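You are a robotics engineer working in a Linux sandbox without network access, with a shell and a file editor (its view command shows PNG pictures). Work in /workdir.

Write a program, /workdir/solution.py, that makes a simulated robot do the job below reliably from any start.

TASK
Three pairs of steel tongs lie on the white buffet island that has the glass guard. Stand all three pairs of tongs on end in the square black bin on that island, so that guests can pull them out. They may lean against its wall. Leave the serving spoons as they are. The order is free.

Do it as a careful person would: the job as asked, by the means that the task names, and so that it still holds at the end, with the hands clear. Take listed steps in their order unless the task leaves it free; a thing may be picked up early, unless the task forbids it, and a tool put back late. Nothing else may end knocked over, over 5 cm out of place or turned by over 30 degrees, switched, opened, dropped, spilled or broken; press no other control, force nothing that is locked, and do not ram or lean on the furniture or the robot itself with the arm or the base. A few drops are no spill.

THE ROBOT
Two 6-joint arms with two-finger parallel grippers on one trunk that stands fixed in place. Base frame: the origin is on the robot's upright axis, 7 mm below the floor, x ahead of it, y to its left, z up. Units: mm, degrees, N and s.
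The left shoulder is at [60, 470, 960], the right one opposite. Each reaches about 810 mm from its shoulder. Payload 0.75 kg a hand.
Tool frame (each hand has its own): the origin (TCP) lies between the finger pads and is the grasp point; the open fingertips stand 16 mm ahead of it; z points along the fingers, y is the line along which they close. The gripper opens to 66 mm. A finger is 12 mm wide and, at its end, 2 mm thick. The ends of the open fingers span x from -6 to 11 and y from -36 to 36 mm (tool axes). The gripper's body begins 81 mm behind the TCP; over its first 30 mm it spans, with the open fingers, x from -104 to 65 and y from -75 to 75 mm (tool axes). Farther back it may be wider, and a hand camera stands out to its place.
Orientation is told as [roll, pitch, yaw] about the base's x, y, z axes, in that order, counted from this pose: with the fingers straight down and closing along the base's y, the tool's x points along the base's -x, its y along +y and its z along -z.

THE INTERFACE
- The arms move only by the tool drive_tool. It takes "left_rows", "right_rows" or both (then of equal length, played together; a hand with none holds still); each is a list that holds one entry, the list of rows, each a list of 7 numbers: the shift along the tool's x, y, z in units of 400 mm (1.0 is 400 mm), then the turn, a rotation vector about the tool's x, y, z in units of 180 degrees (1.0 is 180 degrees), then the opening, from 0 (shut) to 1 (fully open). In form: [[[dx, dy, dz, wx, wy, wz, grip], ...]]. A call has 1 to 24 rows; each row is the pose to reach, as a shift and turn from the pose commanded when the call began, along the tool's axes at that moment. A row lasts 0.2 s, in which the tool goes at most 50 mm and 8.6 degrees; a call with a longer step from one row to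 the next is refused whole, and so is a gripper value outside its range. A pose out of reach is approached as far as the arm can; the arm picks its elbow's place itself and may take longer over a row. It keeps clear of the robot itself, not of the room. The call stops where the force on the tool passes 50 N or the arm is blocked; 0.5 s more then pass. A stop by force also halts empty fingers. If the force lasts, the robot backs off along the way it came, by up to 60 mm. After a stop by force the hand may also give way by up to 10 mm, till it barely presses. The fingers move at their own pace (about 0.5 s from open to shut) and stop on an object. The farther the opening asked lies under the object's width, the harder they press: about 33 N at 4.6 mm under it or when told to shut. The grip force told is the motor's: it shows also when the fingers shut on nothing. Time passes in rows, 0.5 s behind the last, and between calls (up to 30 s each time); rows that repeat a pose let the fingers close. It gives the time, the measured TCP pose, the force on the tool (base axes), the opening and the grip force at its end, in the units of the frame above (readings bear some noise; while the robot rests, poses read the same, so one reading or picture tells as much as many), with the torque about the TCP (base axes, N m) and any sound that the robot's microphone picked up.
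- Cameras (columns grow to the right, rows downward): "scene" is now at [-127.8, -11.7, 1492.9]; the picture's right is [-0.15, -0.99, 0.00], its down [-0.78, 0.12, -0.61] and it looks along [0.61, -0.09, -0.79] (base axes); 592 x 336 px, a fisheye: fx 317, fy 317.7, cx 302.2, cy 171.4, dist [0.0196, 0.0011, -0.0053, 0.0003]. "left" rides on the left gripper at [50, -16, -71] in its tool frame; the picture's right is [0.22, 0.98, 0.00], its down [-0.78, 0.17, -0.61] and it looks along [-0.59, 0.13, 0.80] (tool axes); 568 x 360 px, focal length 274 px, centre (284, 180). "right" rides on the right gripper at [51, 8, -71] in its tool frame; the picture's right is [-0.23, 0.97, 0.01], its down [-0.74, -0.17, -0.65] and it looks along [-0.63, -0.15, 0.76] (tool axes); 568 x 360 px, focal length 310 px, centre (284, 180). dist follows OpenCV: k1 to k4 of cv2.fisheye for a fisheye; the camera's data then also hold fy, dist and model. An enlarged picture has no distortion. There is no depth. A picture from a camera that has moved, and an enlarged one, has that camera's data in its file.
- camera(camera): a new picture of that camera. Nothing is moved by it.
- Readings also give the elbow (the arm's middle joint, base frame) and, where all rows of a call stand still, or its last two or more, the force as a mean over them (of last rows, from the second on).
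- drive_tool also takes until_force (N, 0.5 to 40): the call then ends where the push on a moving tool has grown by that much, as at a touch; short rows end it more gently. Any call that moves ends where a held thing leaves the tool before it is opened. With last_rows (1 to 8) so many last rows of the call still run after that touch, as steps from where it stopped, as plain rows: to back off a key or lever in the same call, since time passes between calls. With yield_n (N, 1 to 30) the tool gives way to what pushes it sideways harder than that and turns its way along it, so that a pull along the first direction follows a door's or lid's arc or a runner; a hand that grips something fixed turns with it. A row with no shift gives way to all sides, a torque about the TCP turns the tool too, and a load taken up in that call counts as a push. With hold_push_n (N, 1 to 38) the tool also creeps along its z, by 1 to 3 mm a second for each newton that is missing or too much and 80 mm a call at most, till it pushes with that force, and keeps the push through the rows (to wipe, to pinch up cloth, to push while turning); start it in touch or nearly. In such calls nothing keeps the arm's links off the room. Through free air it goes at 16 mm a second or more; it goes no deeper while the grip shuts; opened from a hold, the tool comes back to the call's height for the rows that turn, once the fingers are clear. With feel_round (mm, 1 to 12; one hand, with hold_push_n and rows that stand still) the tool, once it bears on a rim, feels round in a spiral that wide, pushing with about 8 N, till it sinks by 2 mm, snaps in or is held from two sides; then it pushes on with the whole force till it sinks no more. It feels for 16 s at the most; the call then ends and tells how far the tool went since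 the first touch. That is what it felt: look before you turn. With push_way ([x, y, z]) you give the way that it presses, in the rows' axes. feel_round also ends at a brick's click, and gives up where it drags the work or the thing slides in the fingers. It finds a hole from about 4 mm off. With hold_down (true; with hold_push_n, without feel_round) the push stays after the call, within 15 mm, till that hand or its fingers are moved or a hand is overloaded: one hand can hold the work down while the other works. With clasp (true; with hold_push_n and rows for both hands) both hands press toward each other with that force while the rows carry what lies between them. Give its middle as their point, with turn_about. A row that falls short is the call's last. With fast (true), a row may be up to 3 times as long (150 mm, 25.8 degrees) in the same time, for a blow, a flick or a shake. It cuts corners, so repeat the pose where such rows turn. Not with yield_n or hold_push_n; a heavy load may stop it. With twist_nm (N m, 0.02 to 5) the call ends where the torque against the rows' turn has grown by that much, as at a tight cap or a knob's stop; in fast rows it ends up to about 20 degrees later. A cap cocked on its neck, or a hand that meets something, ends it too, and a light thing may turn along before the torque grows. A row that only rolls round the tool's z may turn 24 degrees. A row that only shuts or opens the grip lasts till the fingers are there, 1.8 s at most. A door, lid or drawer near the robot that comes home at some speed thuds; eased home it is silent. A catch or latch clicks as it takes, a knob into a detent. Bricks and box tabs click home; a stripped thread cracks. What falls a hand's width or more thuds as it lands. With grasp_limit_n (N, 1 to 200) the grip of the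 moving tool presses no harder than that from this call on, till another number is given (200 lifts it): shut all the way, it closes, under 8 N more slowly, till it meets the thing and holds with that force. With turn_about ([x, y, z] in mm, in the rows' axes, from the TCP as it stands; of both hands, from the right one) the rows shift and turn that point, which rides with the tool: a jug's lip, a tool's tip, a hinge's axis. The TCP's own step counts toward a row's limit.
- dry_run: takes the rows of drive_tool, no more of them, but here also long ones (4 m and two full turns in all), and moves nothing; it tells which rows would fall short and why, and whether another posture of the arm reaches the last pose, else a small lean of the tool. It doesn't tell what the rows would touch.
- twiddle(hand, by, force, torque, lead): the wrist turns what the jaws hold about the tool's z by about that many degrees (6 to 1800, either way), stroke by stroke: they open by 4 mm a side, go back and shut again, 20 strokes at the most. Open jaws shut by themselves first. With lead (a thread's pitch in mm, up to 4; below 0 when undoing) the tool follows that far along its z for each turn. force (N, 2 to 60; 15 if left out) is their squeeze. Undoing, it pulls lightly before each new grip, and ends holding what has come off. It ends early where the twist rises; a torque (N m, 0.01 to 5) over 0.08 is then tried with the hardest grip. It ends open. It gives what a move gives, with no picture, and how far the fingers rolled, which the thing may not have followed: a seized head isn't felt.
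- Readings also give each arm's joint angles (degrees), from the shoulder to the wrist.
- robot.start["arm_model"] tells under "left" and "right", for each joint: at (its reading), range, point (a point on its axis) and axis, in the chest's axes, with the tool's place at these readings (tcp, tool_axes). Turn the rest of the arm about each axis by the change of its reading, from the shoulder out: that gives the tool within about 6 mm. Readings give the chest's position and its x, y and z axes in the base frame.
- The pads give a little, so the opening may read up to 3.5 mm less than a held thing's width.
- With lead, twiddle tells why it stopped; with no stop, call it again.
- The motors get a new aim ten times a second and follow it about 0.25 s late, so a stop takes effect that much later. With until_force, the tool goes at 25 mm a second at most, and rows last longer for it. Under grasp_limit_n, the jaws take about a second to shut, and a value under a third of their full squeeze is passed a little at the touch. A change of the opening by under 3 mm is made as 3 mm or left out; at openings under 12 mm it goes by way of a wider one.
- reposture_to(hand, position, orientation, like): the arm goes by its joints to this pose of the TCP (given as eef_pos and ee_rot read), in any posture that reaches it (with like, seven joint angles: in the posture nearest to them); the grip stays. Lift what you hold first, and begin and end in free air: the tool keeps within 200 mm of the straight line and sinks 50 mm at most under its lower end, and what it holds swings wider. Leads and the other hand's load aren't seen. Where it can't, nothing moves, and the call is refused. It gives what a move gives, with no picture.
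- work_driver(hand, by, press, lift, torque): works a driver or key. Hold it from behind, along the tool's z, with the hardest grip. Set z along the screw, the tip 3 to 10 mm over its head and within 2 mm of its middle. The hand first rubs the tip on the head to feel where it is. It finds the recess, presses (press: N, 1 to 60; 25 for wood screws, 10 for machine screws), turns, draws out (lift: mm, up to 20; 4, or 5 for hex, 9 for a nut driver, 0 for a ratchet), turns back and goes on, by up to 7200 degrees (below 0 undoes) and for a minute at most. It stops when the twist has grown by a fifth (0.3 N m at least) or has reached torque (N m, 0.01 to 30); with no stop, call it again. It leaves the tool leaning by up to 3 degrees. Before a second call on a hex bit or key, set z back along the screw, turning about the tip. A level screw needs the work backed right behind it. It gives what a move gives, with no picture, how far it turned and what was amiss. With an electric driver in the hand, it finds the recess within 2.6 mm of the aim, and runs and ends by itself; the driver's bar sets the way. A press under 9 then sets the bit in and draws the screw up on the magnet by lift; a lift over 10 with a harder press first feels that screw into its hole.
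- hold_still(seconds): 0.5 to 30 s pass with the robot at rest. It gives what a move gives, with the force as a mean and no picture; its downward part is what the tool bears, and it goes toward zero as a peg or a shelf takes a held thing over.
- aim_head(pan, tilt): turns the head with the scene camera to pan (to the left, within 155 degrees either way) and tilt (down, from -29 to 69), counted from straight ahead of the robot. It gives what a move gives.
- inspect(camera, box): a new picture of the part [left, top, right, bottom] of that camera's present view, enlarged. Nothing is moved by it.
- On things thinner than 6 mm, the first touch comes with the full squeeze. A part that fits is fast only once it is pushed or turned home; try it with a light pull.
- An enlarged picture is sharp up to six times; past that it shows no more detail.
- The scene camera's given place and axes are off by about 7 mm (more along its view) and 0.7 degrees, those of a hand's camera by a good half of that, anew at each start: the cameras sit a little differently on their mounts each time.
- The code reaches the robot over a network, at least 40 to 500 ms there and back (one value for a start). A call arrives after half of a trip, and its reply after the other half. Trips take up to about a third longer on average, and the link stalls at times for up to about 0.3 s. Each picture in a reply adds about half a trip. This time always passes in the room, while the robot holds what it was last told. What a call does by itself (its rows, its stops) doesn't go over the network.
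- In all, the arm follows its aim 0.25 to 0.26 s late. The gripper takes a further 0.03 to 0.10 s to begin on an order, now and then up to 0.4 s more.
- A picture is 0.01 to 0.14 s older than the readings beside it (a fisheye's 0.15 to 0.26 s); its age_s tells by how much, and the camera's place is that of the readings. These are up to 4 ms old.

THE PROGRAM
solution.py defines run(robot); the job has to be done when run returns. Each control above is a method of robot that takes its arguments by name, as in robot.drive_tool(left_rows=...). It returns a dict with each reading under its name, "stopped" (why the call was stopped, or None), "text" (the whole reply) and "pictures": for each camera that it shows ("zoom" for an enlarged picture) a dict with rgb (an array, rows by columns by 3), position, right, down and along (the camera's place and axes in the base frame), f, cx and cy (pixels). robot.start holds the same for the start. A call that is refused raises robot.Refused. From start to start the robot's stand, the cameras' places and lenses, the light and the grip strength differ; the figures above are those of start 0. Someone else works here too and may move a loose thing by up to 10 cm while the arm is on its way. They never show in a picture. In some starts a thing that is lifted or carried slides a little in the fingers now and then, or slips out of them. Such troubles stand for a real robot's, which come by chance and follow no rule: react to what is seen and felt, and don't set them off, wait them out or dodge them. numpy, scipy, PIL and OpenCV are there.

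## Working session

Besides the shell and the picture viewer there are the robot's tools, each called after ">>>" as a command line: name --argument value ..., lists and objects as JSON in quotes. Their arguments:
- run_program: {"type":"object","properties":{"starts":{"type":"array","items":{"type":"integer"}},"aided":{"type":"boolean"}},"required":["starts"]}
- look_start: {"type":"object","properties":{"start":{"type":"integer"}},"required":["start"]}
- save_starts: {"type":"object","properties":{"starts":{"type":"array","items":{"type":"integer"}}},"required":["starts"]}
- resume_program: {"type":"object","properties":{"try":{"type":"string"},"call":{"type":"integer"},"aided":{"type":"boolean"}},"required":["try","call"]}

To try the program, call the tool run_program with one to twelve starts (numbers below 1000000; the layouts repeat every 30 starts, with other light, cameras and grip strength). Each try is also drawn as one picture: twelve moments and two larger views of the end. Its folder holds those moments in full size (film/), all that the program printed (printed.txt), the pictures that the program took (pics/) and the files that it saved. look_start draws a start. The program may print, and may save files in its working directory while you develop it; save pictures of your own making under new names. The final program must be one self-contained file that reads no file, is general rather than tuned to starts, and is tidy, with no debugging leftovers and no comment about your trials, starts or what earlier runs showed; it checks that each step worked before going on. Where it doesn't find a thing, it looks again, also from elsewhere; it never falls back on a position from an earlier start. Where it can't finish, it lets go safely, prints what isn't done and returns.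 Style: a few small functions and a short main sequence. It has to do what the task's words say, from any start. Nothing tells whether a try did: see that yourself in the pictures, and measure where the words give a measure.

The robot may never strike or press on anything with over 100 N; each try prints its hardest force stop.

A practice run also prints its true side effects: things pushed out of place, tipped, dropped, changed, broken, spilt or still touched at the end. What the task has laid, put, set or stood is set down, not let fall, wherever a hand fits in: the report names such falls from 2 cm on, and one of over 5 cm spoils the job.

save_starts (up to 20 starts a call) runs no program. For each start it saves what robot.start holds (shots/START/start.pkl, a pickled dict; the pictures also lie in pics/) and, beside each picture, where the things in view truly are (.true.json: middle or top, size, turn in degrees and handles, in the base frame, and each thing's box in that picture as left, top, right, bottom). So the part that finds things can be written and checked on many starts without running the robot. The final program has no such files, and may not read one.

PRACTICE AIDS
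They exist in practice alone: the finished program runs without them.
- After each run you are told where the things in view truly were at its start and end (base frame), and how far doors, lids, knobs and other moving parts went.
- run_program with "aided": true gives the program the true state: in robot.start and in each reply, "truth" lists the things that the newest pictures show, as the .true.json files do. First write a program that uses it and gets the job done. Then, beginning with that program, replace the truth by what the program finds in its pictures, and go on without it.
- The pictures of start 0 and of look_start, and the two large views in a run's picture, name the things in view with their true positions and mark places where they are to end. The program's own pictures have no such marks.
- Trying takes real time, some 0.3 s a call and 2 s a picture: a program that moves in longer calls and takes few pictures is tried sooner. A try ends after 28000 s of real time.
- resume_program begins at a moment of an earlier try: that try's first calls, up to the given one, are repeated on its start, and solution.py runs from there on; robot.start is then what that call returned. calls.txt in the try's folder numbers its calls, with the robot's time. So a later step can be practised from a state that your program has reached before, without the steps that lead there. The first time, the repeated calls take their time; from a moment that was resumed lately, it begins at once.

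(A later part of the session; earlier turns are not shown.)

View /workdir/pics/m.png

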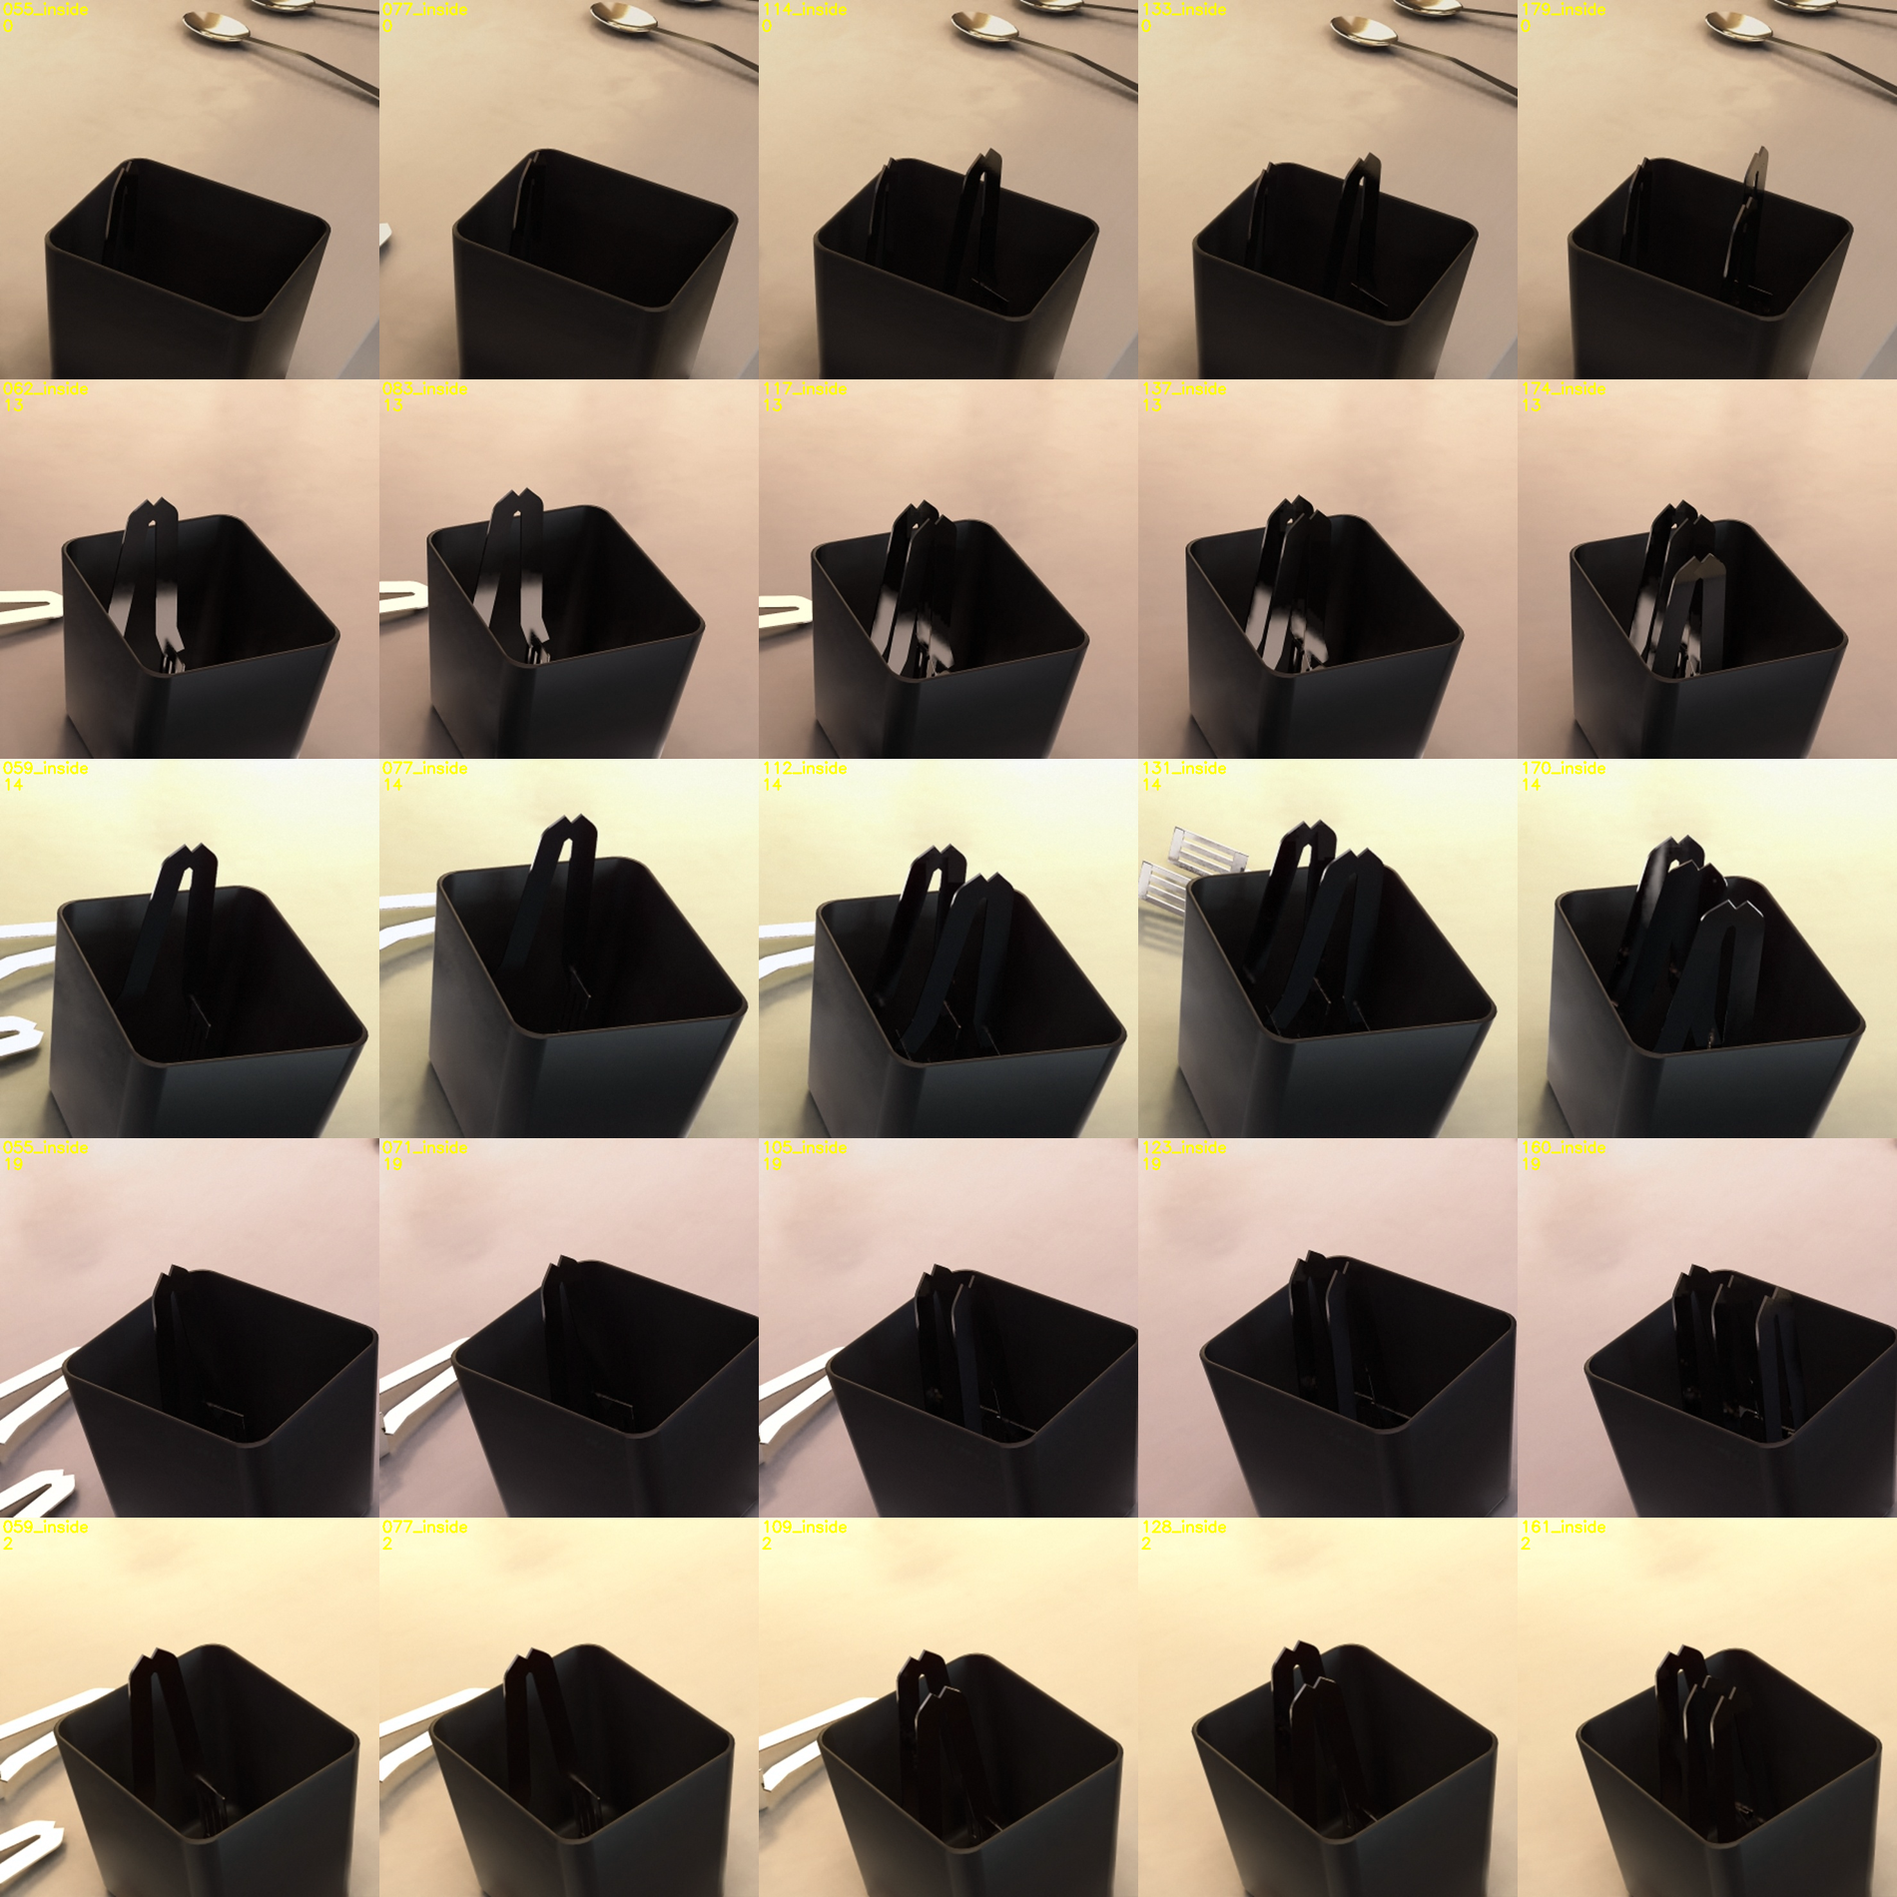

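```bash
cd /workdir; wc -l src/*; cat src/a_geo.py src/b_plan.py
```

```text
  179 src/a_geo.py
  177 src/b_plan.py
  361 src/c_main.py
   39 src/z_debug.py
  756 total
"""Stand three pairs of tongs, handles up, in the black bin on the buffet island.

A pair is gripped by its hinge end, turned upright and lowered to the bin's floor. A pair whose
hinge can't be reached is first taken by one paddle and laid down where it can.
Poses are 4 x 4 matrices, or stacks of them; a thing's pose also carries its size. Units: mm, degrees.
"""
import cv2
import numpy as np
from numpy.linalg import inv, norm
from scipy.spatial.transform import Rotation
from scipy.special import logsumexp

RANDOM = np.random.default_rng(0)


class Setback(Exception):
    """A step didn't work out."""


# ---------------------------------------------------------------- geometry

def frame(x=0, y=0, z=0, roll=0, pitch=0, yaw=0, size=1):
    """The pose, or the stack of poses, with this place, turn and size."""
    (a, b), (c, d), (e, f) = ((np.cos(np.radians(t)), np.sin(np.radians(t))) for t in (roll, pitch, yaw))
    cells = [size * c * e, size * (b * d * e - a * f), size * (a * d * e + b * f), x,
             size * c * f, size * (b * d * f + a * e), size * (a * d * f - b * e), y,
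             size * -d, size * b * c, size * a * c, z, 0, 0, 0, 1]
    cells = np.stack(np.broadcast_arrays(*cells), -1)
    return cells.reshape(cells.shape[:-1] + (4, 4))


def place(pose):
    return pose[..., :3, 3]


def rigid(pose):
    """The pose without its size."""
    return pose @ frame(size=1 / norm(pose[..., :3, 0], axis=-1))


def apply(pose, points):
    return np.asarray(points) @ pose[..., :3, :3].swapaxes(-1, -2) + place(pose)[..., None, :]


def steps(start, poses):
    """Shifts and rotation vectors that lead from start to the poses, in the axes of start."""
    change = inv(start) @ poses
    return place(change), Rotation.from_matrix(change[..., :3, :3]).as_rotvec(degrees=True)


def evolve(worth, low, high, tries, crowd=60, rounds=90):
    """The worthiest numbers between low and high: random tries, hill climbing, then differential evolution."""
    genes = RANDOM.uniform(low, high, (tries, len(low)))
    worths = np.concatenate([worth(*part.T) for part in np.array_split(genes, tries // 500 + 1)])
    keep = np.argsort(-worths)[:crowd]
    genes, worths = genes[keep], worths[keep]
    for age in range(rounds):
        if age < rounds // 3:
            jumps = RANDOM.normal(0, 0.03, genes.shape) * np.subtract(high, low)
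        else:
            leaders = genes[RANDOM.choice(np.argsort(-worths)[:crowd // 5], crowd)]
            jumps = leaders - genes + RANDOM.permutation(genes) - RANDOM.permutation(genes)
        young = np.clip(genes + RANDOM.uniform(0.2, 1, (crowd, 1)) * jumps, low, high)
        young_worths = worth(*young.T)
        better = young_worths > worths
        genes[better], worths[better] = young[better], young_worths[better]
    return genes[worths.argmax()]


# ---------------------------------------------------------------- shapes

def outline(lines, step):
    """Points along the lines, and the lines' directions there."""
    marks = []
    for line in lines:
        for a, b in zip(np.array(line), np.array(line)[1:]):
            count = max(1, round(norm(b - a) / step))
            marks += [(a + (b - a) * (i + 0.5) / count, (b - a) / norm(b - a)) for i in range(count)]
    return np.array(marks, np.float32)


def mirrored(lines, signs=(1, -1, 1)):
    return [np.array(line) * flip for flip in (1, signs) for line in lines]


def tongs_outline(pose, squeeze=0):
    """Tongs with their hinge at the pose's origin and their paddles along its x."""
    handle = [(-4, 0, 0), (-9, 5, 0), (2, 16.2, 0), (96.4, 26.8, 0), (117, 35, 0)]
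    inside = [(8, 2.1, 0), (101, 12.1, 0), (121, 22, 0)]
    paddle = [(x, 27.8, z) for x, z in ((117, -17), (117, 17), (178, 17), (178, -17), (117, -17))]
    slots = [[(127, 27.8, z), (169, 27.8, z)] for z in (-12, -2.5, 7)]
    half = [apply(frame(yaw=-squeeze / 2), line) for line in [handle, inside, paddle] + slots]
    return outline([apply(pose, line) for line in mirrored(half)], 6)


def bin_outline():
    quarter = [[(67, 0, 139), (67, 65, 139)], [(0, 77.5, 139), (55, 77.5, 139)], [(58, 0, 1), (58, 56, 1)],
               [(0, 68.5, 1), (46, 68.5, 1)], [(53.8, 64.3, 1), (62.8, 73.3, 139)]]
    return outline(mirrored(mirrored(quarter), (-1, 1, 1)), 8)


LYING = frame(-90, 0, 7.5, pitch=-4.6)      # the hinge, from the spot under the middle of lying tongs
STANDING = frame(z=178, pitch=90)           # the hinge, from the feet of standing tongs
LYING_EDGES = tongs_outline(LYING)
BIN_EDGES = bin_outline()
ISLAND_EDGES = outline([[(700, 0, 0), (0, 0, 0), (0, 500, 0)], [(0, 0, 0), (0, 0, -120)],
                        [(700, 169, 303), (276, 169, 303), (285, 224, 400)],
                        [(192, 600, 303), (192, 260, 303), (255, 269, 400)]], 15)


# ---------------------------------------------------------------- seeing

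UNSEEN = (0, 0, 0.2)    # what counts for an edge that is hidden or outside the picture


def slopes(rgb, blur):
    """Edge strength and twice the edge's angle at each pixel, as a complex number."""
    smooth = cv2.GaussianBlur(rgb.astype(np.float32), (0, 0), blur)
    return -((cv2.Sobel(smooth, -1, 1, 0) + 1j * cv2.Sobel(smooth, -1, 0, 1)) ** 2).sum(2)


class View:
    """A picture without distortion, as a field of edges that outlines are fitted to."""

    def __init__(self, picture, offset=(0, 0, 0), blurs=(1, 3)):
        self.rgb = picture["rgb"]
        self.eye = np.add(picture["position"], offset)
        lens = [[picture["f"], 0, picture["cx"]], [0, picture["f"], picture["cy"]], [0, 0, 1]]
        self.lens = np.array(lens) @ [picture["right"], picture["down"], picture["along"]]
        fine, coarse = slopes(self.rgb, 1), slopes(self.rgb, 3)
        noise = 6 * max(np.median(abs(fine)), 15)
        sharp = np.maximum(abs(fine) - 1.3 * abs(coarse), 0)
        sharp /= np.sqrt((sharp + noise) * (cv2.dilate(sharp, np.ones((5, 5))) + noise))
        field = np.dstack([sharp * np.cos(np.angle(fine)), sharp * np.sin(np.angle(fine)), 0 * sharp])
        self.field = sum(cv2.GaussianBlur(field, (0, 0), blur) for blur in blurs)
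        self.field[[0, -1]] = self.field[:, [0, -1]] = UNSEEN

    def pixels(self, points):
        rays = (points - self.eye) @ self.lens.T
        return rays[..., :2] / np.maximum(rays[..., 2:], 1)

    def blank(self, points):
        """Disregard the part of the picture that a body with these corners covers."""
        hull = cv2.convexHull(self.pixels(points).astype(np.int32))
        cv2.fillConvexPoly(self.field, hull, UNSEEN)
        cv2.polylines(self.field, [hull], True, UNSEEN, 9)

    def visible(self, edges, pose):
        """Those of the edges that are neither hidden nor outside the picture."""
        x, y = np.clip(self.pixels(apply(pose, edges[:, 0])), 0, np.subtract(self.rgb.shape[1::-1], 1)).astype(int).T
        return edges[self.field[y, x, 2] == 0]

    def match(self, edges, poses):
        """How well the picture shows these edges at each of the poses: about 0 to 1."""
        lens = (self.lens @ (frame(*-self.eye) @ poses)[:, :3]).astype(np.float32).swapaxes(0, 1)
        x, y, z = lens[..., :3] @ edges[:, 0].T + lens[..., 3:]
        dx, dy, dz = lens[..., :3] @ edges[:, 1].T
        x, y = x / np.maximum(z, 1), y / np.maximum(z, 1)
        dx, dy = dx - x * dz, dy - y * dz
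        rows, columns = self.field.shape[:2]
        cells = y.clip(0, rows - 1).astype(np.int32) * columns + x.clip(0, columns - 1).astype(np.int32)
        seen = self.field.reshape(-1, 3).take(cells, axis=0)
        along = seen[..., 0] * (dx * dx - dy * dy) + seen[..., 1] * 2 * dx * dy
        scores = along / (dx * dx + dy * dy + 1e-6) + seen[..., 2]
        parts = [part.mean(1) for part in np.array_split(scores, 8, axis=1)]
        return np.sqrt(np.maximum(np.add(parts, 0.05), 0)).mean(0) ** 2 - 0.05

    def fit(self, edges, guess, spread, tries=6000, pull=0.01):
        """The best pose within spread (the arguments of frame) of the guess, and its match."""
        def poses(*shares):
            *move, growth = (share * limit for share, limit in zip(shares, spread))
            return guess @ frame(*move, size=1 + growth)

        def worth(*shares):
            return self.match(edges, poses(*shares)) - pull * np.square(shares).sum(0)

        free = np.sign(spread)
        pose = poses(*evolve(worth, -free, free, tries, crowd=100, rounds=70))
        return pose, self.match(edges, pose[None])[0]
from a_geo import *  #DEV


def boxes(pose, blocks):
    """Blocks, as (middle, half sizes) of a thing, in the base frame."""
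    return [(rigid(pose @ middle), np.multiply(halves, norm(pose[:3, 0]))) for middle, halves in blocks]


BIN_BLOCKS = [(frame(yaw=yaw) @ frame(out, 0, 70, pitch=3.7), (2, wide, 69))
              for yaw, out, wide in ((0, 61, 71), (90, 71, 61), (180, 61, 71), (270, 71, 61))]
TONGS_BLOCKS = [(frame(54), (63, 20, 2)), (frame(147, 28), (30, 2, 17)), (frame(147, -28), (30, 2, 17))]
GUARD_BLOCKS = [(frame(875, 246, 335, roll=60), (600, 66, 50)), (frame(271, 860, 331, pitch=-57), (68, 600, 50)),
                (frame(865, 835, 380), (600, 600, 50))]
SHUT_EDGES = tongs_outline(STANDING, squeeze=16)
STANDING_EDGES = tongs_outline(STANDING)
# Balls (x, y, z, radius) that cover the hand: fingertips, fingers, rail, body, bracket and camera.
HAND = np.array([(3, 24, 10, 6), (3, -24, 10, 6), (2, 29, -15, 13), (2, -29, -15, 13), (0, 36, -40, 19),
                 (0, -36, -40, 19), (0, 44, -65, 22), (0, -44, -65, 22), (0, 46, -92, 28), (0, -46, -92, 28),
                 (0, 0, -100, 32), (-12, 0, -150, 38), (0, 0, -200, 38), (-50, 0, -112, 20), (-85, 0, -115, 28),
                 (56, 12, -79, 15), (56, -12, -79, 15)])
HINGE_GRIP = LYING @ frame(22, roll=180, pitch=-35) @ frame(-2, 0, -7)
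LIFT = frame(z=35)


def clearance(points, solids):
    """How far each point is from the nearest of the solids."""
    inward = inv(np.array([middle for middle, _ in solids], np.float32))[:, :3]
    halves = np.array([halves for _, halves in solids], np.float32)[..., None]
    beyond = abs(inward[..., :3] @ points.reshape(-1, 3).T.astype(np.float32) + inward[..., 3:]) - halves
    return (norm(np.maximum(beyond, 0), axis=1) + np.minimum(beyond.max(1), 0)).min(0).reshape(points.shape[:-1])


def least(*margins):
    """A smooth minimum of the margins, of which 30 mm is ample."""
    return -6 * logsumexp(np.array(np.broadcast_arrays(30, *margins)) / -6, axis=0)


class Reach:
    """The geometry of one arm. A posture is the wrist's place and its three joint angles."""

    def __init__(self, shoulder):
        self.shoulder = shoulder

    def forearm(self, wrist):
        x, y, z = np.moveaxis(wrist - self.shoulder, -1, 0)
        span = norm([x, y, z], axis=0)
        pitch = np.arccos(np.minimum((span ** 2 + 300 ** 2 - 306 ** 2) / (600 * span), 1)) - np.arcsin(z / span)
        return frame(*np.moveaxis(wrist, -1, 0), 0, np.degrees(pitch), np.degrees(np.arctan2(y, x)))

    def posture(self, pose):
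        wrist = place(pose @ frame(z=-200))
        turn = self.forearm(wrist)[..., :3, :3].swapaxes(-1, -2) @ pose[..., :3, :3]
        roll, twist = np.arctan2(turn[..., 1, 2], -turn[..., 2, 2]), np.arctan2(turn[..., 0, 1], -turn[..., 0, 0])
        return wrist, np.degrees([roll, np.arccos(turn[..., 0, 2]), twist])

    def pose_at(self, wrist, angles):
        roll, bend, twist = angles
        return self.forearm(wrist) @ frame(roll=roll) @ frame(pitch=bend + 90) @ frame(z=200, yaw=twist)

    def leeway(self, poses, room, without=None):
        """The margin that the tool poses leave to the joints' limits and to the things in the room."""
        wrist, (roll, bend, twist) = self.posture(poses)
        span = norm(wrist - self.shoulder, axis=-1)
        joints = np.min([175 - abs(roll), 175 - abs(twist), 126 - bend, bend - 12, 605 - span, span - 220], 0)
        balls = np.concatenate([apply(poses, HAND[:, :3]), apply(self.forearm(wrist), [(-70, 0, 0), (-160, 0, 0)])], -2)
        radii = np.append(HAND[:, 3], (35, 35))
        free = clearance(balls, room.solids(without)) - radii
        above = (balls[..., 2] - radii - room.island[2, 3])[..., 4:]
        return least(2 * joints, free.min(-1), above.min(-1) + 10)


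def shares(count, gene):
    """Steps from 0 to 1 along a way, on an axis before those of the gene."""
    return np.linspace(0, 1, count).reshape((-1,) + (1,) * np.ndim(gene))


def hinge_leeway(arm, room, spot, tongs):
    grip = rigid(spot @ HINGE_GRIP)
    return arm.leeway(np.array([grip, frame(z=80) @ grip]), room, tongs).min(0)


def plan_shift(arm, setter, room, tongs):
    """How the arm can take the tongs by a paddle and lay them where the setter gets at their hinge."""
    def motion(flip, side, along, lean, x, y, turn, bow):
        paddle = frame(along, 27.8 * np.sign(side), 12)
        grip = paddle @ frame(roll=180, pitch=lean, yaw=180 * (flip > 0)) @ frame(-4, 0, -16)
        share = shares(9, x)
        swing = bow * share * (1 - share)
        spots = frame(x * share - y * swing, y * share + x * swing, yaw=turn * share)
        return spots @ paddle @ frame(z=abs(side) * (1 - share) / 6, roll=-side * (1 - share)) @ inv(paddle), grip

    def margins(*genes):
        way, grip = motion(*genes)
        way = tongs @ np.concatenate([way[:1], LIFT @ way, way[-1:]])
        points = apply(way[2:], LYING_EDGES[::9, 0])
        free = clearance(points, room.solids(tongs)).min(-1)
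        inland = apply(inv(room.island), points)[..., :2].min((-2, -1))
        leeway = arm.leeway(rigid(way @ grip), room, tongs).min(0)
        return (least(leeway, free.min(0) + 10, inland.min(0) + 30),
                least(hinge_leeway(setter, room, way[-1], tongs), free[-1], inland[-1] / 2))

    def worth(flip, side, along, lean, x, y, turn, bow):
        now, then = margins(flip, side, along, lean, x, y, turn, bow)
        effort = 2 * (flip > 0) + abs(side) / 8 + abs(lean) / 20 + np.hypot(x, y) / 100 + abs(turn) / 90
        return least(now, then) + 3 * np.minimum(now - 5, 0) - effort

    genes = evolve(worth, (-1, -40, 42, -35, -300, -300, -180, -2), (1, 40, 62, 55, 300, 300, 180, 2), 6000, 100)
    log("shift plan", arm.side, genes, np.array(margins(*genes)))  #LOG
    return (worth(*genes), arm, tongs, *motion(*genes))


def plan_stand(arm, room, hold):
    """The way down into the bin for the tongs, which the tool holds at hold from their feet."""
    x, y, _ = arm.shoulder - place(room.bin)
    middle = frame(*place(room.bin), yaw=np.degrees(np.arctan2(y, x)), size=norm(room.bin[:3, 0]))
    slot, lean_wanted = [(-32, -6), (-4, -6), (26, 0)][len(room.standing)]

    def motion(yaw, x, y, lean, swing, back):
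        share = 1 - shares(9, x)
        feet = middle @ frame(yaw=yaw) @ frame(x + back * share, y, 3 + 160 * share, pitch=lean + swing * share)
        return feet, rigid(feet @ hold)

    def margin(*genes):
        feet, tools = motion(*genes)
        way = np.concatenate([tools, [frame(z=30) @ tools[-1] @ frame(z=-50)]])
        shut = clearance(apply(feet, SHUT_EDGES[::5, 0]), room.solids()).min((0, -1))
        spread = clearance(apply(feet[-1], STANDING_EDGES[::5, 0]), boxes(room.bin, BIN_BLOCKS)).min(-1)
        return least(arm.leeway(way, room).min(0), shut, spread + 5)

    def worth(yaw, x, y, lean, swing, back):
        astray = np.hypot(x - slot, y) / 2 + abs(lean - lean_wanted) / 2 + abs(swing) / 10 + abs(back) / 20
        safety = margin(yaw, x, y, lean, swing, back)
        return safety / 2 + 3 * np.minimum(safety - 5, 0) - astray

    genes = evolve(worth, (-50, -45, -35, -14, 0, 0), (50, 50, 35, 10, 35, 40), 1500)
    log("stand plan", arm.side, genes, margin(*genes))  #LOG
    return motion(*genes)


def plan_look(arm, room, tongs, grip):
    """A pose above the grip from which the hand's camera sees the tongs."""
    def pose(x, y, z, pitch):
        return frame(x, y, z) @ grip @ frame(pitch=pitch)

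    def worth(x, y, z, pitch):
        rays = apply(inv(pose(x, y, z, pitch) @ arm.camera) @ tongs, LYING_EDGES[::5, 0])
        inside = (arm.field_of_view - abs(rays[..., :2] / rays[..., 2:])).min(-1)
        effort = np.hypot(x, y) / 8 + abs(z - 70) / 8 + abs(pitch) / 3
        return arm.leeway(pose(x, y, z, pitch), room) + 400 * np.minimum(inside, 0.1).mean(-1) - effort

    return pose(*evolve(worth, (-80, -80, 50, -30), (80, 80, 140, 30), 500, rounds=45))


def plan_travel(arm, room, goal, load=None):
    """A way through free air to the goal; load is the points of what the tool holds, in its frame."""
    (wrist, angles), (last_wrist, last_angles) = arm.posture(arm.pose), arm.posture(goal)
    first, last = np.append(wrist, angles), np.append(last_wrist, last_angles)

    def way(*bows):
        share = shares(14, bows[0])[1:]
        posture = [a + (b - a) * share + 4 * bow * share * (1 - share) for a, b, bow in zip(first, last, bows)]
        return arm.pose_at(np.stack(posture[:3], -1), posture[3:])

    def worth(*bows):
        poses = way(*bows)
        margins = arm.leeway(poses, room)
        if load is not None:
            points = apply(poses, load)
            u, v, height = np.moveaxis(apply(inv(room.island), points), -1, 0)
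            free = clearance(points, room.solids()).min(-1)
            margins = least(margins, free, height.min(-1), u.mean(-1) / 3, v.mean(-1) / 3)
        return least(*margins) + margins.mean(0) - norm(bows, axis=0) / 25

    limit = np.array([200, 200, 150, 50, 50, 50])
    genes = evolve(worth, -limit, limit, 400, 40, 60)
    log("travel", genes, arm.leeway(way(*genes), room).min())  #LOG
    return way(*genes)
```

```bash
cd /workdir; cat src/c_main.py src/z_debug.py dev/build.py dev/ed.py
```

```text
from b_plan import *  #DEV

PAIRS = 3
COUNTER_HEIGHT = 900    # usual for a buffet: where the search for the island's height begins
FULLY_OPEN = 66
FINGER = [(-1, 0, 16), (9, 0, 16), (-14, 0, -55), (16, 15, -16), (24, 36, -55)]
FINGER_EDGES = outline(mirrored([[(-8.6, 33, -25.7), (-1.4, 33, 16.3), (9.1, 34, 16.3), (15.6, 47.3, -15.7)]]), 3)


class Room:
    """What the scene camera has shown of the island, the bin and the tongs."""

    def __init__(self, robot):
        self.robot = robot
        self.offset = np.zeros(3)
        self.lying, self.standing = [], []
        self.fisheye = self.island = self.bin = None

    def aim(self, pan):
        self.robot.aim_head(pan=float(pan), tilt=38)
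        self.fisheye = self.robot.camera(camera="scene")["pictures"]["scene"]

    def zoom(self, point, half):
        """An enlarged view, half pixels either way from the point."""
        picture = self.fisheye
        x, y, z = np.dot([picture["right"], picture["down"], picture["along"]], point - picture["position"])
        scale = picture["f"] * np.arctan2(np.hypot(x, y), z) / (np.hypot(x, y) + 1e-9)
        middle = np.clip([picture["cx"] + x * scale, picture["cy"] + y * scale],
                         half, np.subtract(picture["rgb"].shape[1::-1], half))
        box = [int(edge) for edge in (*(middle - half), *(middle + half))]
        return View(self.robot.inspect(camera="scene", box=box)["pictures"]["zoom"], self.offset)

    def find_island(self):
        """Look round for the bin, and for the corner and glass guard of the island under it."""
        for pan in (-10, 25, -45, 60, -80, 0):
            self.aim(pan)
            view = self.zoom(np.add(self.fisheye["position"], self.fisheye["along"]), 168)
            self.bin, bin_match = find_bin(view)
            self.island, island_match = find_corner(view, self.bin)
            log("island", self.island, island_match, "bin", self.bin, bin_match)  #LOG
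            show("island", view, (BIN_EDGES, self.bin), (ISLAND_EDGES, self.island))  #LOG
            if bin_match > 0.4 and island_match > 0.4:
                self.bin[2, 3] = self.island[2, 3]
                return
        raise Setback("the island with the black bin wasn't found")

    def follow_bin(self, view):
        fits = [fit_bin(view, self.bin @ frame(yaw=yaw), (25, 25, 0, 0, 0, 8, 0.05)) for yaw in (0, 90)]
        fits.append(fit_bin(view, self.bin, (130, 130, 0, 0, 0, 45, 0), tries=60000))
        pose, match = max(fits, key=lambda fit: fit[1])
        log("bin", pose, match)  #LOG
        if match > 0.35:
            self.bin = pose

    def survey(self):
        """Look afresh where the bin stands and where tongs lie."""
        wanted = PAIRS - len(self.standing)
        if self.standing: show("inside", self.zoom(place(self.bin) + (0, 0, 140), 30), *[(STANDING_EDGES, t) for t in self.standing])  #LOG
        for half in (105, 140):
            view = self.zoom(place(self.island @ frame(250, 210)), half)
            self.follow_bin(view)
            view.blank(apply(self.bin, BIN_EDGES[:, 0]))
            self.lying = find_lying(view, self.island, norm(self.bin[:3, 0]), wanted)
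            show("survey", view, (BIN_EDGES, self.bin), *[(LYING_EDGES, t) for t in self.lying], *[(STANDING_EDGES, t) for t in self.standing])  #LOG
            if len(self.lying) == wanted:
                return

    def correct(self, shift):
        """Move all that the scene camera has shown by what a closer look says it is off."""
        self.offset += shift
        for pose in [self.island, self.bin] + self.lying + self.standing:
            pose[:3, 3] += shift

    def solids(self, without=None):
        hinges = [spot @ LYING for spot in self.lying if spot is not without] + [feet @ STANDING for feet in self.standing]
        return sum((boxes(hinge, TONGS_BLOCKS) for hinge in hinges),
                   boxes(self.bin, BIN_BLOCKS) + boxes(self.island, GUARD_BLOCKS))


def fit_bin(view, guess, spread, tries=6000):
    """Fit the bin by its rim and its contour."""
    pixels = view.pixels(apply(guess, BIN_EDGES[:, 0])).astype(np.float32)
    hull = cv2.convexHull(pixels)
    outer = np.array([cv2.pointPolygonTest(hull, pixel, True) < 2 for pixel in pixels.tolist()])
    return view.fit(BIN_EDGES[outer | (BIN_EDGES[:, 0, 2] > 138)], guess, spread, tries)


def find_bin(view):
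    """The best fit of the bin to one of the picture's dark spots, and its match."""
    grey = np.log(view.rgb.mean(2) + 20)
    dark = cv2.blur(grey, (150, 150)) - cv2.blur(grey, (60, 60))
    fits = []
    for _ in range(4):
        spot = cv2.minMaxLoc(dark)[3]
        cv2.circle(dark, spot, 80, 0, -1)
        ray = inv(view.lens) @ [*spot, 1]
        x, y, _ = view.eye + ray * (COUNTER_HEIGHT + 70 - view.eye[2]) / ray[2]
        fits += [fit_bin(view, frame(x, y, COUNTER_HEIGHT, yaw=yaw, size=size), (50, 50, 0, 0, 0, 20, 0.1))
                 for yaw in range(0, 180, 30) for size in (0.87, 1)]
    return max(fits, key=lambda fit: fit[1])


def find_corner(view, bin_pose):
    """The island's near corner, with x along its right edge and y along its left, and its match."""
    def pose(x, y, z, yaw):
        return frame(*place(bin_pose), yaw=yaw) @ frame(-x, -y, z)

    def worth(x, y, z, yaw):
        return view.match(ISLAND_EDGES, pose(x, y, z, yaw)) - (z / 50) ** 2

    view.blank(apply(bin_pose, BIN_EDGES[:, 0]))
    corner = pose(*evolve(worth, (50, 50, -30, -130), (700, 500, 30, 40), 150000, 200, 120))
    return corner, view.match(ISLAND_EDGES, corner[None])[0]


def find_lying(view, island, size, wanted):
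    """The spots of up to so many pairs of tongs that lie on the island."""
    x, y = np.mgrid[10:620:5, 10:500:5].reshape(2, -1)
    spots, turns = island @ frame(x, y, size=size), frame(yaw=np.arange(0, 360, 6))
    matches = np.array([view.match(LYING_EDGES[::4], spots @ turn) for turn in turns])
    turn, spot = np.unravel_index(np.argsort(-matches, axis=None)[:8000], matches.shape)
    guesses, found = spots[spot] @ turns[turn], []
    while len(found) < wanted:
        best = guesses[np.argsort(-view.match(LYING_EDGES, guesses))[:5]]
        pose, match = max((view.fit(LYING_EDGES, guess, (15, 8, 0, 0, 0, 7, 0.04), 1000) for guess in best),
                          key=lambda fit: fit[1])
        log("lying", inv(island) @ pose, match)  #LOG
        if match < 0.35:
            break
        found.append(pose)
        view.blank(apply(pose, LYING_EDGES[:, 0]))
    return found


class Arm(Reach):
    """One arm, with its gripper and its camera."""

    def __init__(self, robot, side):
        super().__init__(np.add(robot.start["chest position"], robot.start["arm_model"][side]["point"][1]))
        self.robot, self.side = robot, side
        self.home = frame(*self.shoulder + (230, 0, 200), pitch=180)
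        self.opening = FULLY_OPEN
        self.camera_error = np.zeros(3)
        self.read(robot.start)

    def read(self, reply):
        self.pose = frame(*reply[self.side + "_eef_pos"], *reply[self.side + "_ee_rot"]) @ frame(pitch=180)
        self.width, self.force = reply[self.side + "_grip_width"], reply[self.side + "_ft_force"]

    def send(self, shifts, turns, openings=None, **options):
        openings = np.broadcast_to(openings or self.opening, len(shifts))
        rows = np.c_[shifts / 400, turns / 180, openings / FULLY_OPEN]
        reply = self.robot.drive_tool(**{self.side + "_rows": [rows.tolist()]}, **options)
        self.read(reply)
        return reply["stopped"]

    def drive(self, goals, pace=40):
        """Go straight from goal to goal, by up to pace mm a row. Tells why, if the arm was stopped."""
        way = [self.pose]
        for goal in goals:
            shift, turn = steps(way[-1], goal)
            share = shares(int(max(norm(shift) / pace, norm(turn) / 8)) + 2, shift)[1:]
            turns = Rotation.from_rotvec(turn * share, degrees=True).as_euler("xyz", degrees=True)
            way += list(way[-1] @ frame(*(shift * share).T, *turns.T))
        for first in range(0, len(way) - 1, 22):
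            stopped = self.send(*steps(way[first], np.array(way[first + 1:first + 23])))
            if stopped:
                return stopped

    def settle(self, goal, within=4):
        """Go to the goal, and make up for what the soft joints stay short of it."""
        for _ in range(6):
            shift, turn = steps(self.pose, goal)
            if max(norm(shift), norm(turn)) < within or self.drive([goal], 20):
                break
        log("settled", _, *steps(self.pose, goal))  #LOG

    def travel(self, room, goal, load=None):
        stopped = self.drive(plan_travel(self, room, goal, load))
        if stopped:
            raise Setback(stopped)

    def lower(self, way):
        """Creep down the way till the tool bears lightly on something. Tells how far above the way's end that is."""
        for call in range(14):
            height = self.pose[2, 3]
            goal = min(way, key=lambda pose: abs(pose[2, 3] - height + 20))
            shift, turn = steps(self.pose, frame(z=height - goal[2, 3]) @ goal)
            share = shares(8, shift)[1:]
            stopped = self.send(shift * share, turn * share, hold_push_n=3, push_way=(-self.pose[2, :3]).tolist())
            log("creep", place(self.pose) - place(goal), height - self.pose[2, 3], self.force)  #LOG
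            bears = call > 0 and height - self.pose[2, 3] < 3 and self.force[2] > 0
            if stopped or bears or self.pose[2, 3] < way[-1][2, 3] - 25:
                break
        log("lowered", place(self.pose) - place(way[-1]))  #LOG
        return self.pose[2, 3] - way[-1][2, 3]

    def grip(self, *openings):
        """Move the fingers through these openings."""
        self.opening = openings[-1]
        self.send(*np.zeros((2, len(openings) + 1, 3)), openings + openings[-1:])

    def picture(self):
        return self.robot.camera(camera=self.side)["pictures"][self.side]

    def view(self):
        view = View(self.picture(), self.pose[:3, :3] @ self.camera_error)
        for finger in mirrored([np.add(FINGER, (0, self.width / 2, 0))]):
            view.blank(apply(self.pose, finger))
        return view

    def get_ready(self):
        """Go home, and learn from the fingers in its picture where the hand's camera really sits."""
        self.drive([self.home, self.home])
        picture = self.picture()
        camera = frame(*picture["position"])
        camera[:3, :3] = np.transpose([picture["right"], picture["down"], picture["along"]])
        self.camera = inv(self.pose) @ camera
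        self.field_of_view = np.array([picture["cx"], picture["cy"]]) / picture["f"]
        fingers, match = View(picture).fit(FINGER_EDGES, self.pose, (12, 12, 12, 0, 0, 0, 0), pull=0.03)
        log("fingers", self.side, place(inv(self.pose) @ fingers), match)  #LOG
        if match > 0.3:
            self.camera_error = -place(inv(self.pose) @ fingers)

    def withdraw(self, room):
        self.drive([frame(z=30) @ self.pose @ frame(z=-50)], 15)
        self.drive(plan_travel(self, room, self.home))


def sight(arm, room, tongs, grip, skew, spread):
    """Fit the tongs in the hand's picture and correct the room by it. Gives how the hand's readings are askew."""
    view, hand = arm.view(), frame(*place(arm.pose))
    guess = hand @ skew @ inv(hand) @ tongs
    edges = view.visible(LYING_EDGES, guess)
    seen, match = view.fit(edges, guess, spread, tries=60000, pull=0.03) if len(edges) > 20 else (guess, 0)
    log("sight", inv(guess) @ seen, match, len(edges))  #LOG
    show("sight", view, (edges, seen))  #LOG
    if match < 0.3:
        raise Setback("the tongs aren't where they lay")
    skew = seen @ inv(tongs)
    skew[:3, 3] = 0
    room.correct(place(hand @ inv(skew) @ inv(hand) @ seen @ grip) - place(tongs @ grip))
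    log("offset", room.offset)  #LOG
    return skew


def hover(arm, room, tongs, grip):
    """Bring the open fingers over their place on the tongs, guided by the hand's camera."""
    look = plan_look(arm, room, tongs, rigid(tongs @ grip))
    arm.travel(room, look)
    arm.settle(look, 10)
    skew = sight(arm, room, tongs, grip, frame(), (35, 35, 22, 7, 7, 10, 0))
    arm.settle(LIFT @ rigid(tongs @ grip), 7)
    return sight(arm, room, tongs, grip, skew, (14, 14, 12, 4, 4, 4, 0))


def shift_tongs(room, arm, tongs, way, grip):
    """Take the tongs by one paddle, and lay them down where the way ends."""
    arm.opening = 40
    hover(arm, room, tongs, way[0] @ grip)
    tools = rigid(tongs @ way @ grip)
    arm.settle(tools[0], 5)
    arm.grip(0)
    log("width", "%.1f" % arm.width)  #LOG
    if not 0.8 < arm.width < 10:
        raise Setback("the fingers missed the paddle")
    arm.settle(LIFT @ tools[0], 10)
    stopped = arm.drive(LIFT @ tools[1:], 30)
    if stopped:
        raise Setback(stopped)
    arm.settle(tools[-1], 5)
    arm.grip(10, 30)


def take_by_hinge(room, arm, tongs):
    """Grip the tongs at their hinge end and lift them. Gives the tool's pose at the grip."""
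    arm.opening = 58
    skew = hover(arm, room, tongs, HINGE_GRIP)
    goal = rigid(tongs @ HINGE_GRIP)
    goal[:3, :3] = skew[:3, :3] @ goal[:3, :3]
    if arm.lower([goal]) > 14:
        raise Setback("the fingers don't get down to the tongs")
    arm.grip(40, 30, 26, 22, 18, 0)
    log("width", arm.width)  #LOG
    if arm.width < 8:
        raise Setback("the fingers missed the tongs")
    room.lying = [other for other in room.lying if other is not tongs]
    arm.settle(frame(z=50) @ goal, 15)
    return goal


def see_hold(room, arm, size, hold):
    """Look how the tongs hang over the bin. Gives the tool's pose from their feet."""
    view = room.zoom(place(room.bin) + (0, 0, 160), 75)
    room.follow_bin(view)
    edges = tongs_outline(inv(hold) @ STANDING, 16)
    seen, match = view.fit(edges, arm.pose @ size, (20, 20, 20, 12, 25, 12, 0), tries=60000, pull=0.05)
    log("in hand", inv(arm.pose @ size) @ seen, match, arm.width)  #LOG
    show("above", view, (edges, seen), (BIN_EDGES, room.bin), (SHUT_EDGES[:1], seen @ inv(hold)))  #LOG
    show("held", arm.view(), (SHUT_EDGES, arm.pose @ size @ inv(hold)))  #LOG
    return hold @ inv(seen) @ arm.pose @ size


def stand_tongs(room, arm, tongs):
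    """Take the tongs by their hinge end, and stand them in the bin."""
    take_by_hinge(room, arm, tongs)
    size, hold = frame(size=norm(tongs[:3, 0])), STANDING @ inv(LYING) @ HINGE_GRIP
    _, way = plan_stand(arm, room, hold)
    arm.travel(room, way[0], apply(size @ inv(hold), SHUT_EDGES[::9, 0]))
    arm.settle(way[0], 8)
    hold = see_hold(room, arm, size, hold)
    feet, way = plan_stand(arm, room, hold)
    arm.settle(way[0], 6)
    short = arm.lower(way)
    for aside in ((8, 10, 0), (8, -10, 0), (16, 0, 0), (0, 20, 0), (0, -20, 0)):
        if short < 15 or arm.width < 8:
            break
        beside = frame(*feet[-1, :3, :3] @ aside) @ way
        arm.settle(min(beside, key=lambda pose: abs(pose[2, 3] - arm.pose[2, 3] - 20)), 6)
        short = arm.lower(beside)
    if arm.width < 8:
        raise Setback("the tongs slipped out")
    show("down", room.zoom(place(room.bin) + (0, 0, 120), 55), (SHUT_EDGES, arm.pose @ size @ inv(hold)), (BIN_EDGES[:1], room.bin), (BIN_EDGES[:1], feet[-1]))  #LOG
    arm.grip(*np.linspace(arm.width + 4, 46, 7))
    room.standing.append(arm.pose @ size @ inv(hold))
    arm.drive([frame(z=30) @ arm.pose], 15)


def work(room, arms):
    setter = min(arms, key=lambda arm: norm(arm.shoulder - place(room.bin)) + 100 * (arm.side == "left"))
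    room.lying.sort(key=lambda tongs: norm(place(tongs) - setter.shoulder))
    for tongs in room.lying:
        log("direct", hinge_leeway(setter, room, tongs, tongs))  #LOG
        if hinge_leeway(setter, room, tongs, tongs) > 3:
            return setter, lambda: stand_tongs(room, setter, tongs)
    plans = []
    for tongs in room.lying:
        plans += [plan_shift(arm, setter, room, tongs) for arm in arms if norm(place(tongs) - arm.shoulder) < 820]
        if plans and max(plan[0] for plan in plans) > 0:
            break
    _, arm, *plan = max(plans, key=lambda plan: plan[0])
    return arm, lambda: shift_tongs(room, arm, *plan)


def run(robot):
    arms = [Arm(robot, side) for side in ("left", "right")]
    for arm in arms:
        arm.get_ready()
    room = Room(robot)
    room.find_island()
    for _ in range(11):
        room.survey()
        if len(room.standing) == PAIRS or not room.lying:
            break
        arm, step = work(room, arms)
        try:
            step()
        except Setback as setback:
            log('SETBACK', str(setback))  #LOG
            arm.grip(45)
        arm.withdraw(room)


import pickle as _pickle, traceback as _traceback
_lines, _calls, _shown = [], [], [0]
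def _text(a):
    if isinstance(a, str): return a
    a = np.asarray(a)
    if a.dtype.kind not in "fiu": return str(a)
    if a.shape == (4, 4):
        k = norm(a[:3, 0]); a = np.r_[a[:3, 3], Rotation.from_matrix(a[:3, :3] / k).as_euler("xyz", degrees=True), k * 100]
    if a.ndim == 0: return "%.2f" % a if abs(a) < 2 else "%.0f" % a
    return "[" + " ".join("%.0f" % (round(x) + 0.) for x in a.ravel()) + "]"
def log(*a): _lines.append("%3d " % len(_calls) + " ".join(map(_text, a)))
def show(name, view, *shapes):
    im = view.rgb.copy()
    for (edges, pose), col in zip(shapes, [(0, 255, 0), (255, 0, 0), (0, 128, 255), (255, 0, 255), (255, 255, 0)] * 2):
        for u, v in view.pixels(apply(pose, edges[:, 0])):
            if abs(u) < 5000 and abs(v) < 5000: cv2.circle(im, (int(u), int(v)), 1, col, -1)
    tag = "%03d_%s" % (len(_calls), name.replace(" ", "_"))
    cv2.putText(im, tag, (4, 22), 0, .8, (255, 255, 0), 2)
    _calls[-1][2].setdefault("shown", []).append((tag, cv2.imencode(".jpg", im)[1].tobytes(), [p.copy() for _, p in shapes], view.eye.copy()))
class _Spy:
    def __init__(s, robot): s.r = robot; s.start = robot.start; s.Refused = robot.Refused
    def __getattr__(s, n):
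        def call(**k):
            r = getattr(s.r, n)(**k); keep = dict(r)
            keep["pictures"] = {c: {**p, "rgb": cv2.imencode(".jpg", p["rgb"], [1, 95])[1].tobytes()} for c, p in r.get("pictures", {}).items()}
            _calls.append((n, k, keep))
            if n == "drive_tool":
                extra = [l for l in r["text"].split("\n") if not l.startswith(("left_", "right_", "chest", "clock", "head")) and "allow a turn" not in l]
                if extra and not ("until_force" in k and len(extra) == 1 and "push" in extra[0]): log("   !", "S" if r["stopped"] else "-", "|".join(extra)[:260].replace("the force on the tool changed by as much as was asked; the commanded pose now lies on the row's line, as far along as the tool got", "until_force"))
            return r
        return call
_run = run
def run(robot):
    try: _run(_Spy(robot))
    except Exception: log(_traceback.format_exc()); print(_traceback.format_exc()[-400:])
    open("out.txt", "w").write("\n".join(_lines) + "\n")
    _pickle.dump((robot.start, _calls), open("log.pkl", "wb"))
import sys,glob
final='final' in sys.argv
s=''.join(open(f).read() for f in sorted(glob.glob('/workdir/src/[a-y]_*.py')))
L=[l for l in s.split('\n') if '#DEV' not in l and not(final and '#LOG' in l)]
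open('/workdir/solution.py','w').write('\n'.join(L)+('' if final else open('/workdir/src/z_debug.py').read()))
import glob,re
def sub(a,b,n=1):
    hits=[(f,open(f).read()) for f in sorted(glob.glob('/workdir/src/*.py'))];hits=[(f,s) for f,s in hits if a in s]
    assert sum(s.count(a) for f,s in hits)==n or(n==0 and hits),(a,[(f,s.count(a)) for f,s in hits])
    for f,s in hits:open(f,'w').write(s.replace(a,b))
def put(text,name=None):
    "replace the def that text begins with (or the named one)"
    text=text.strip('\n');m=re.match(r'( *)def (\w+)',name or text);ind,nm=m.groups();c=0
    for f in sorted(glob.glob('/workdir/src/[a-y]*.py')):
        s=open(f).read();m=re.search(r'^%sdef %s\(.*\n(?:\n*%s .*\n)*'%(ind,nm,ind),s,re.M)
        if m:open(f,'w').write(s[:m.start()]+(text+'\n'+s[m.end():] if text else s[m.end():].lstrip('\n')));c+=1
    assert c==1,(nm,c)
```

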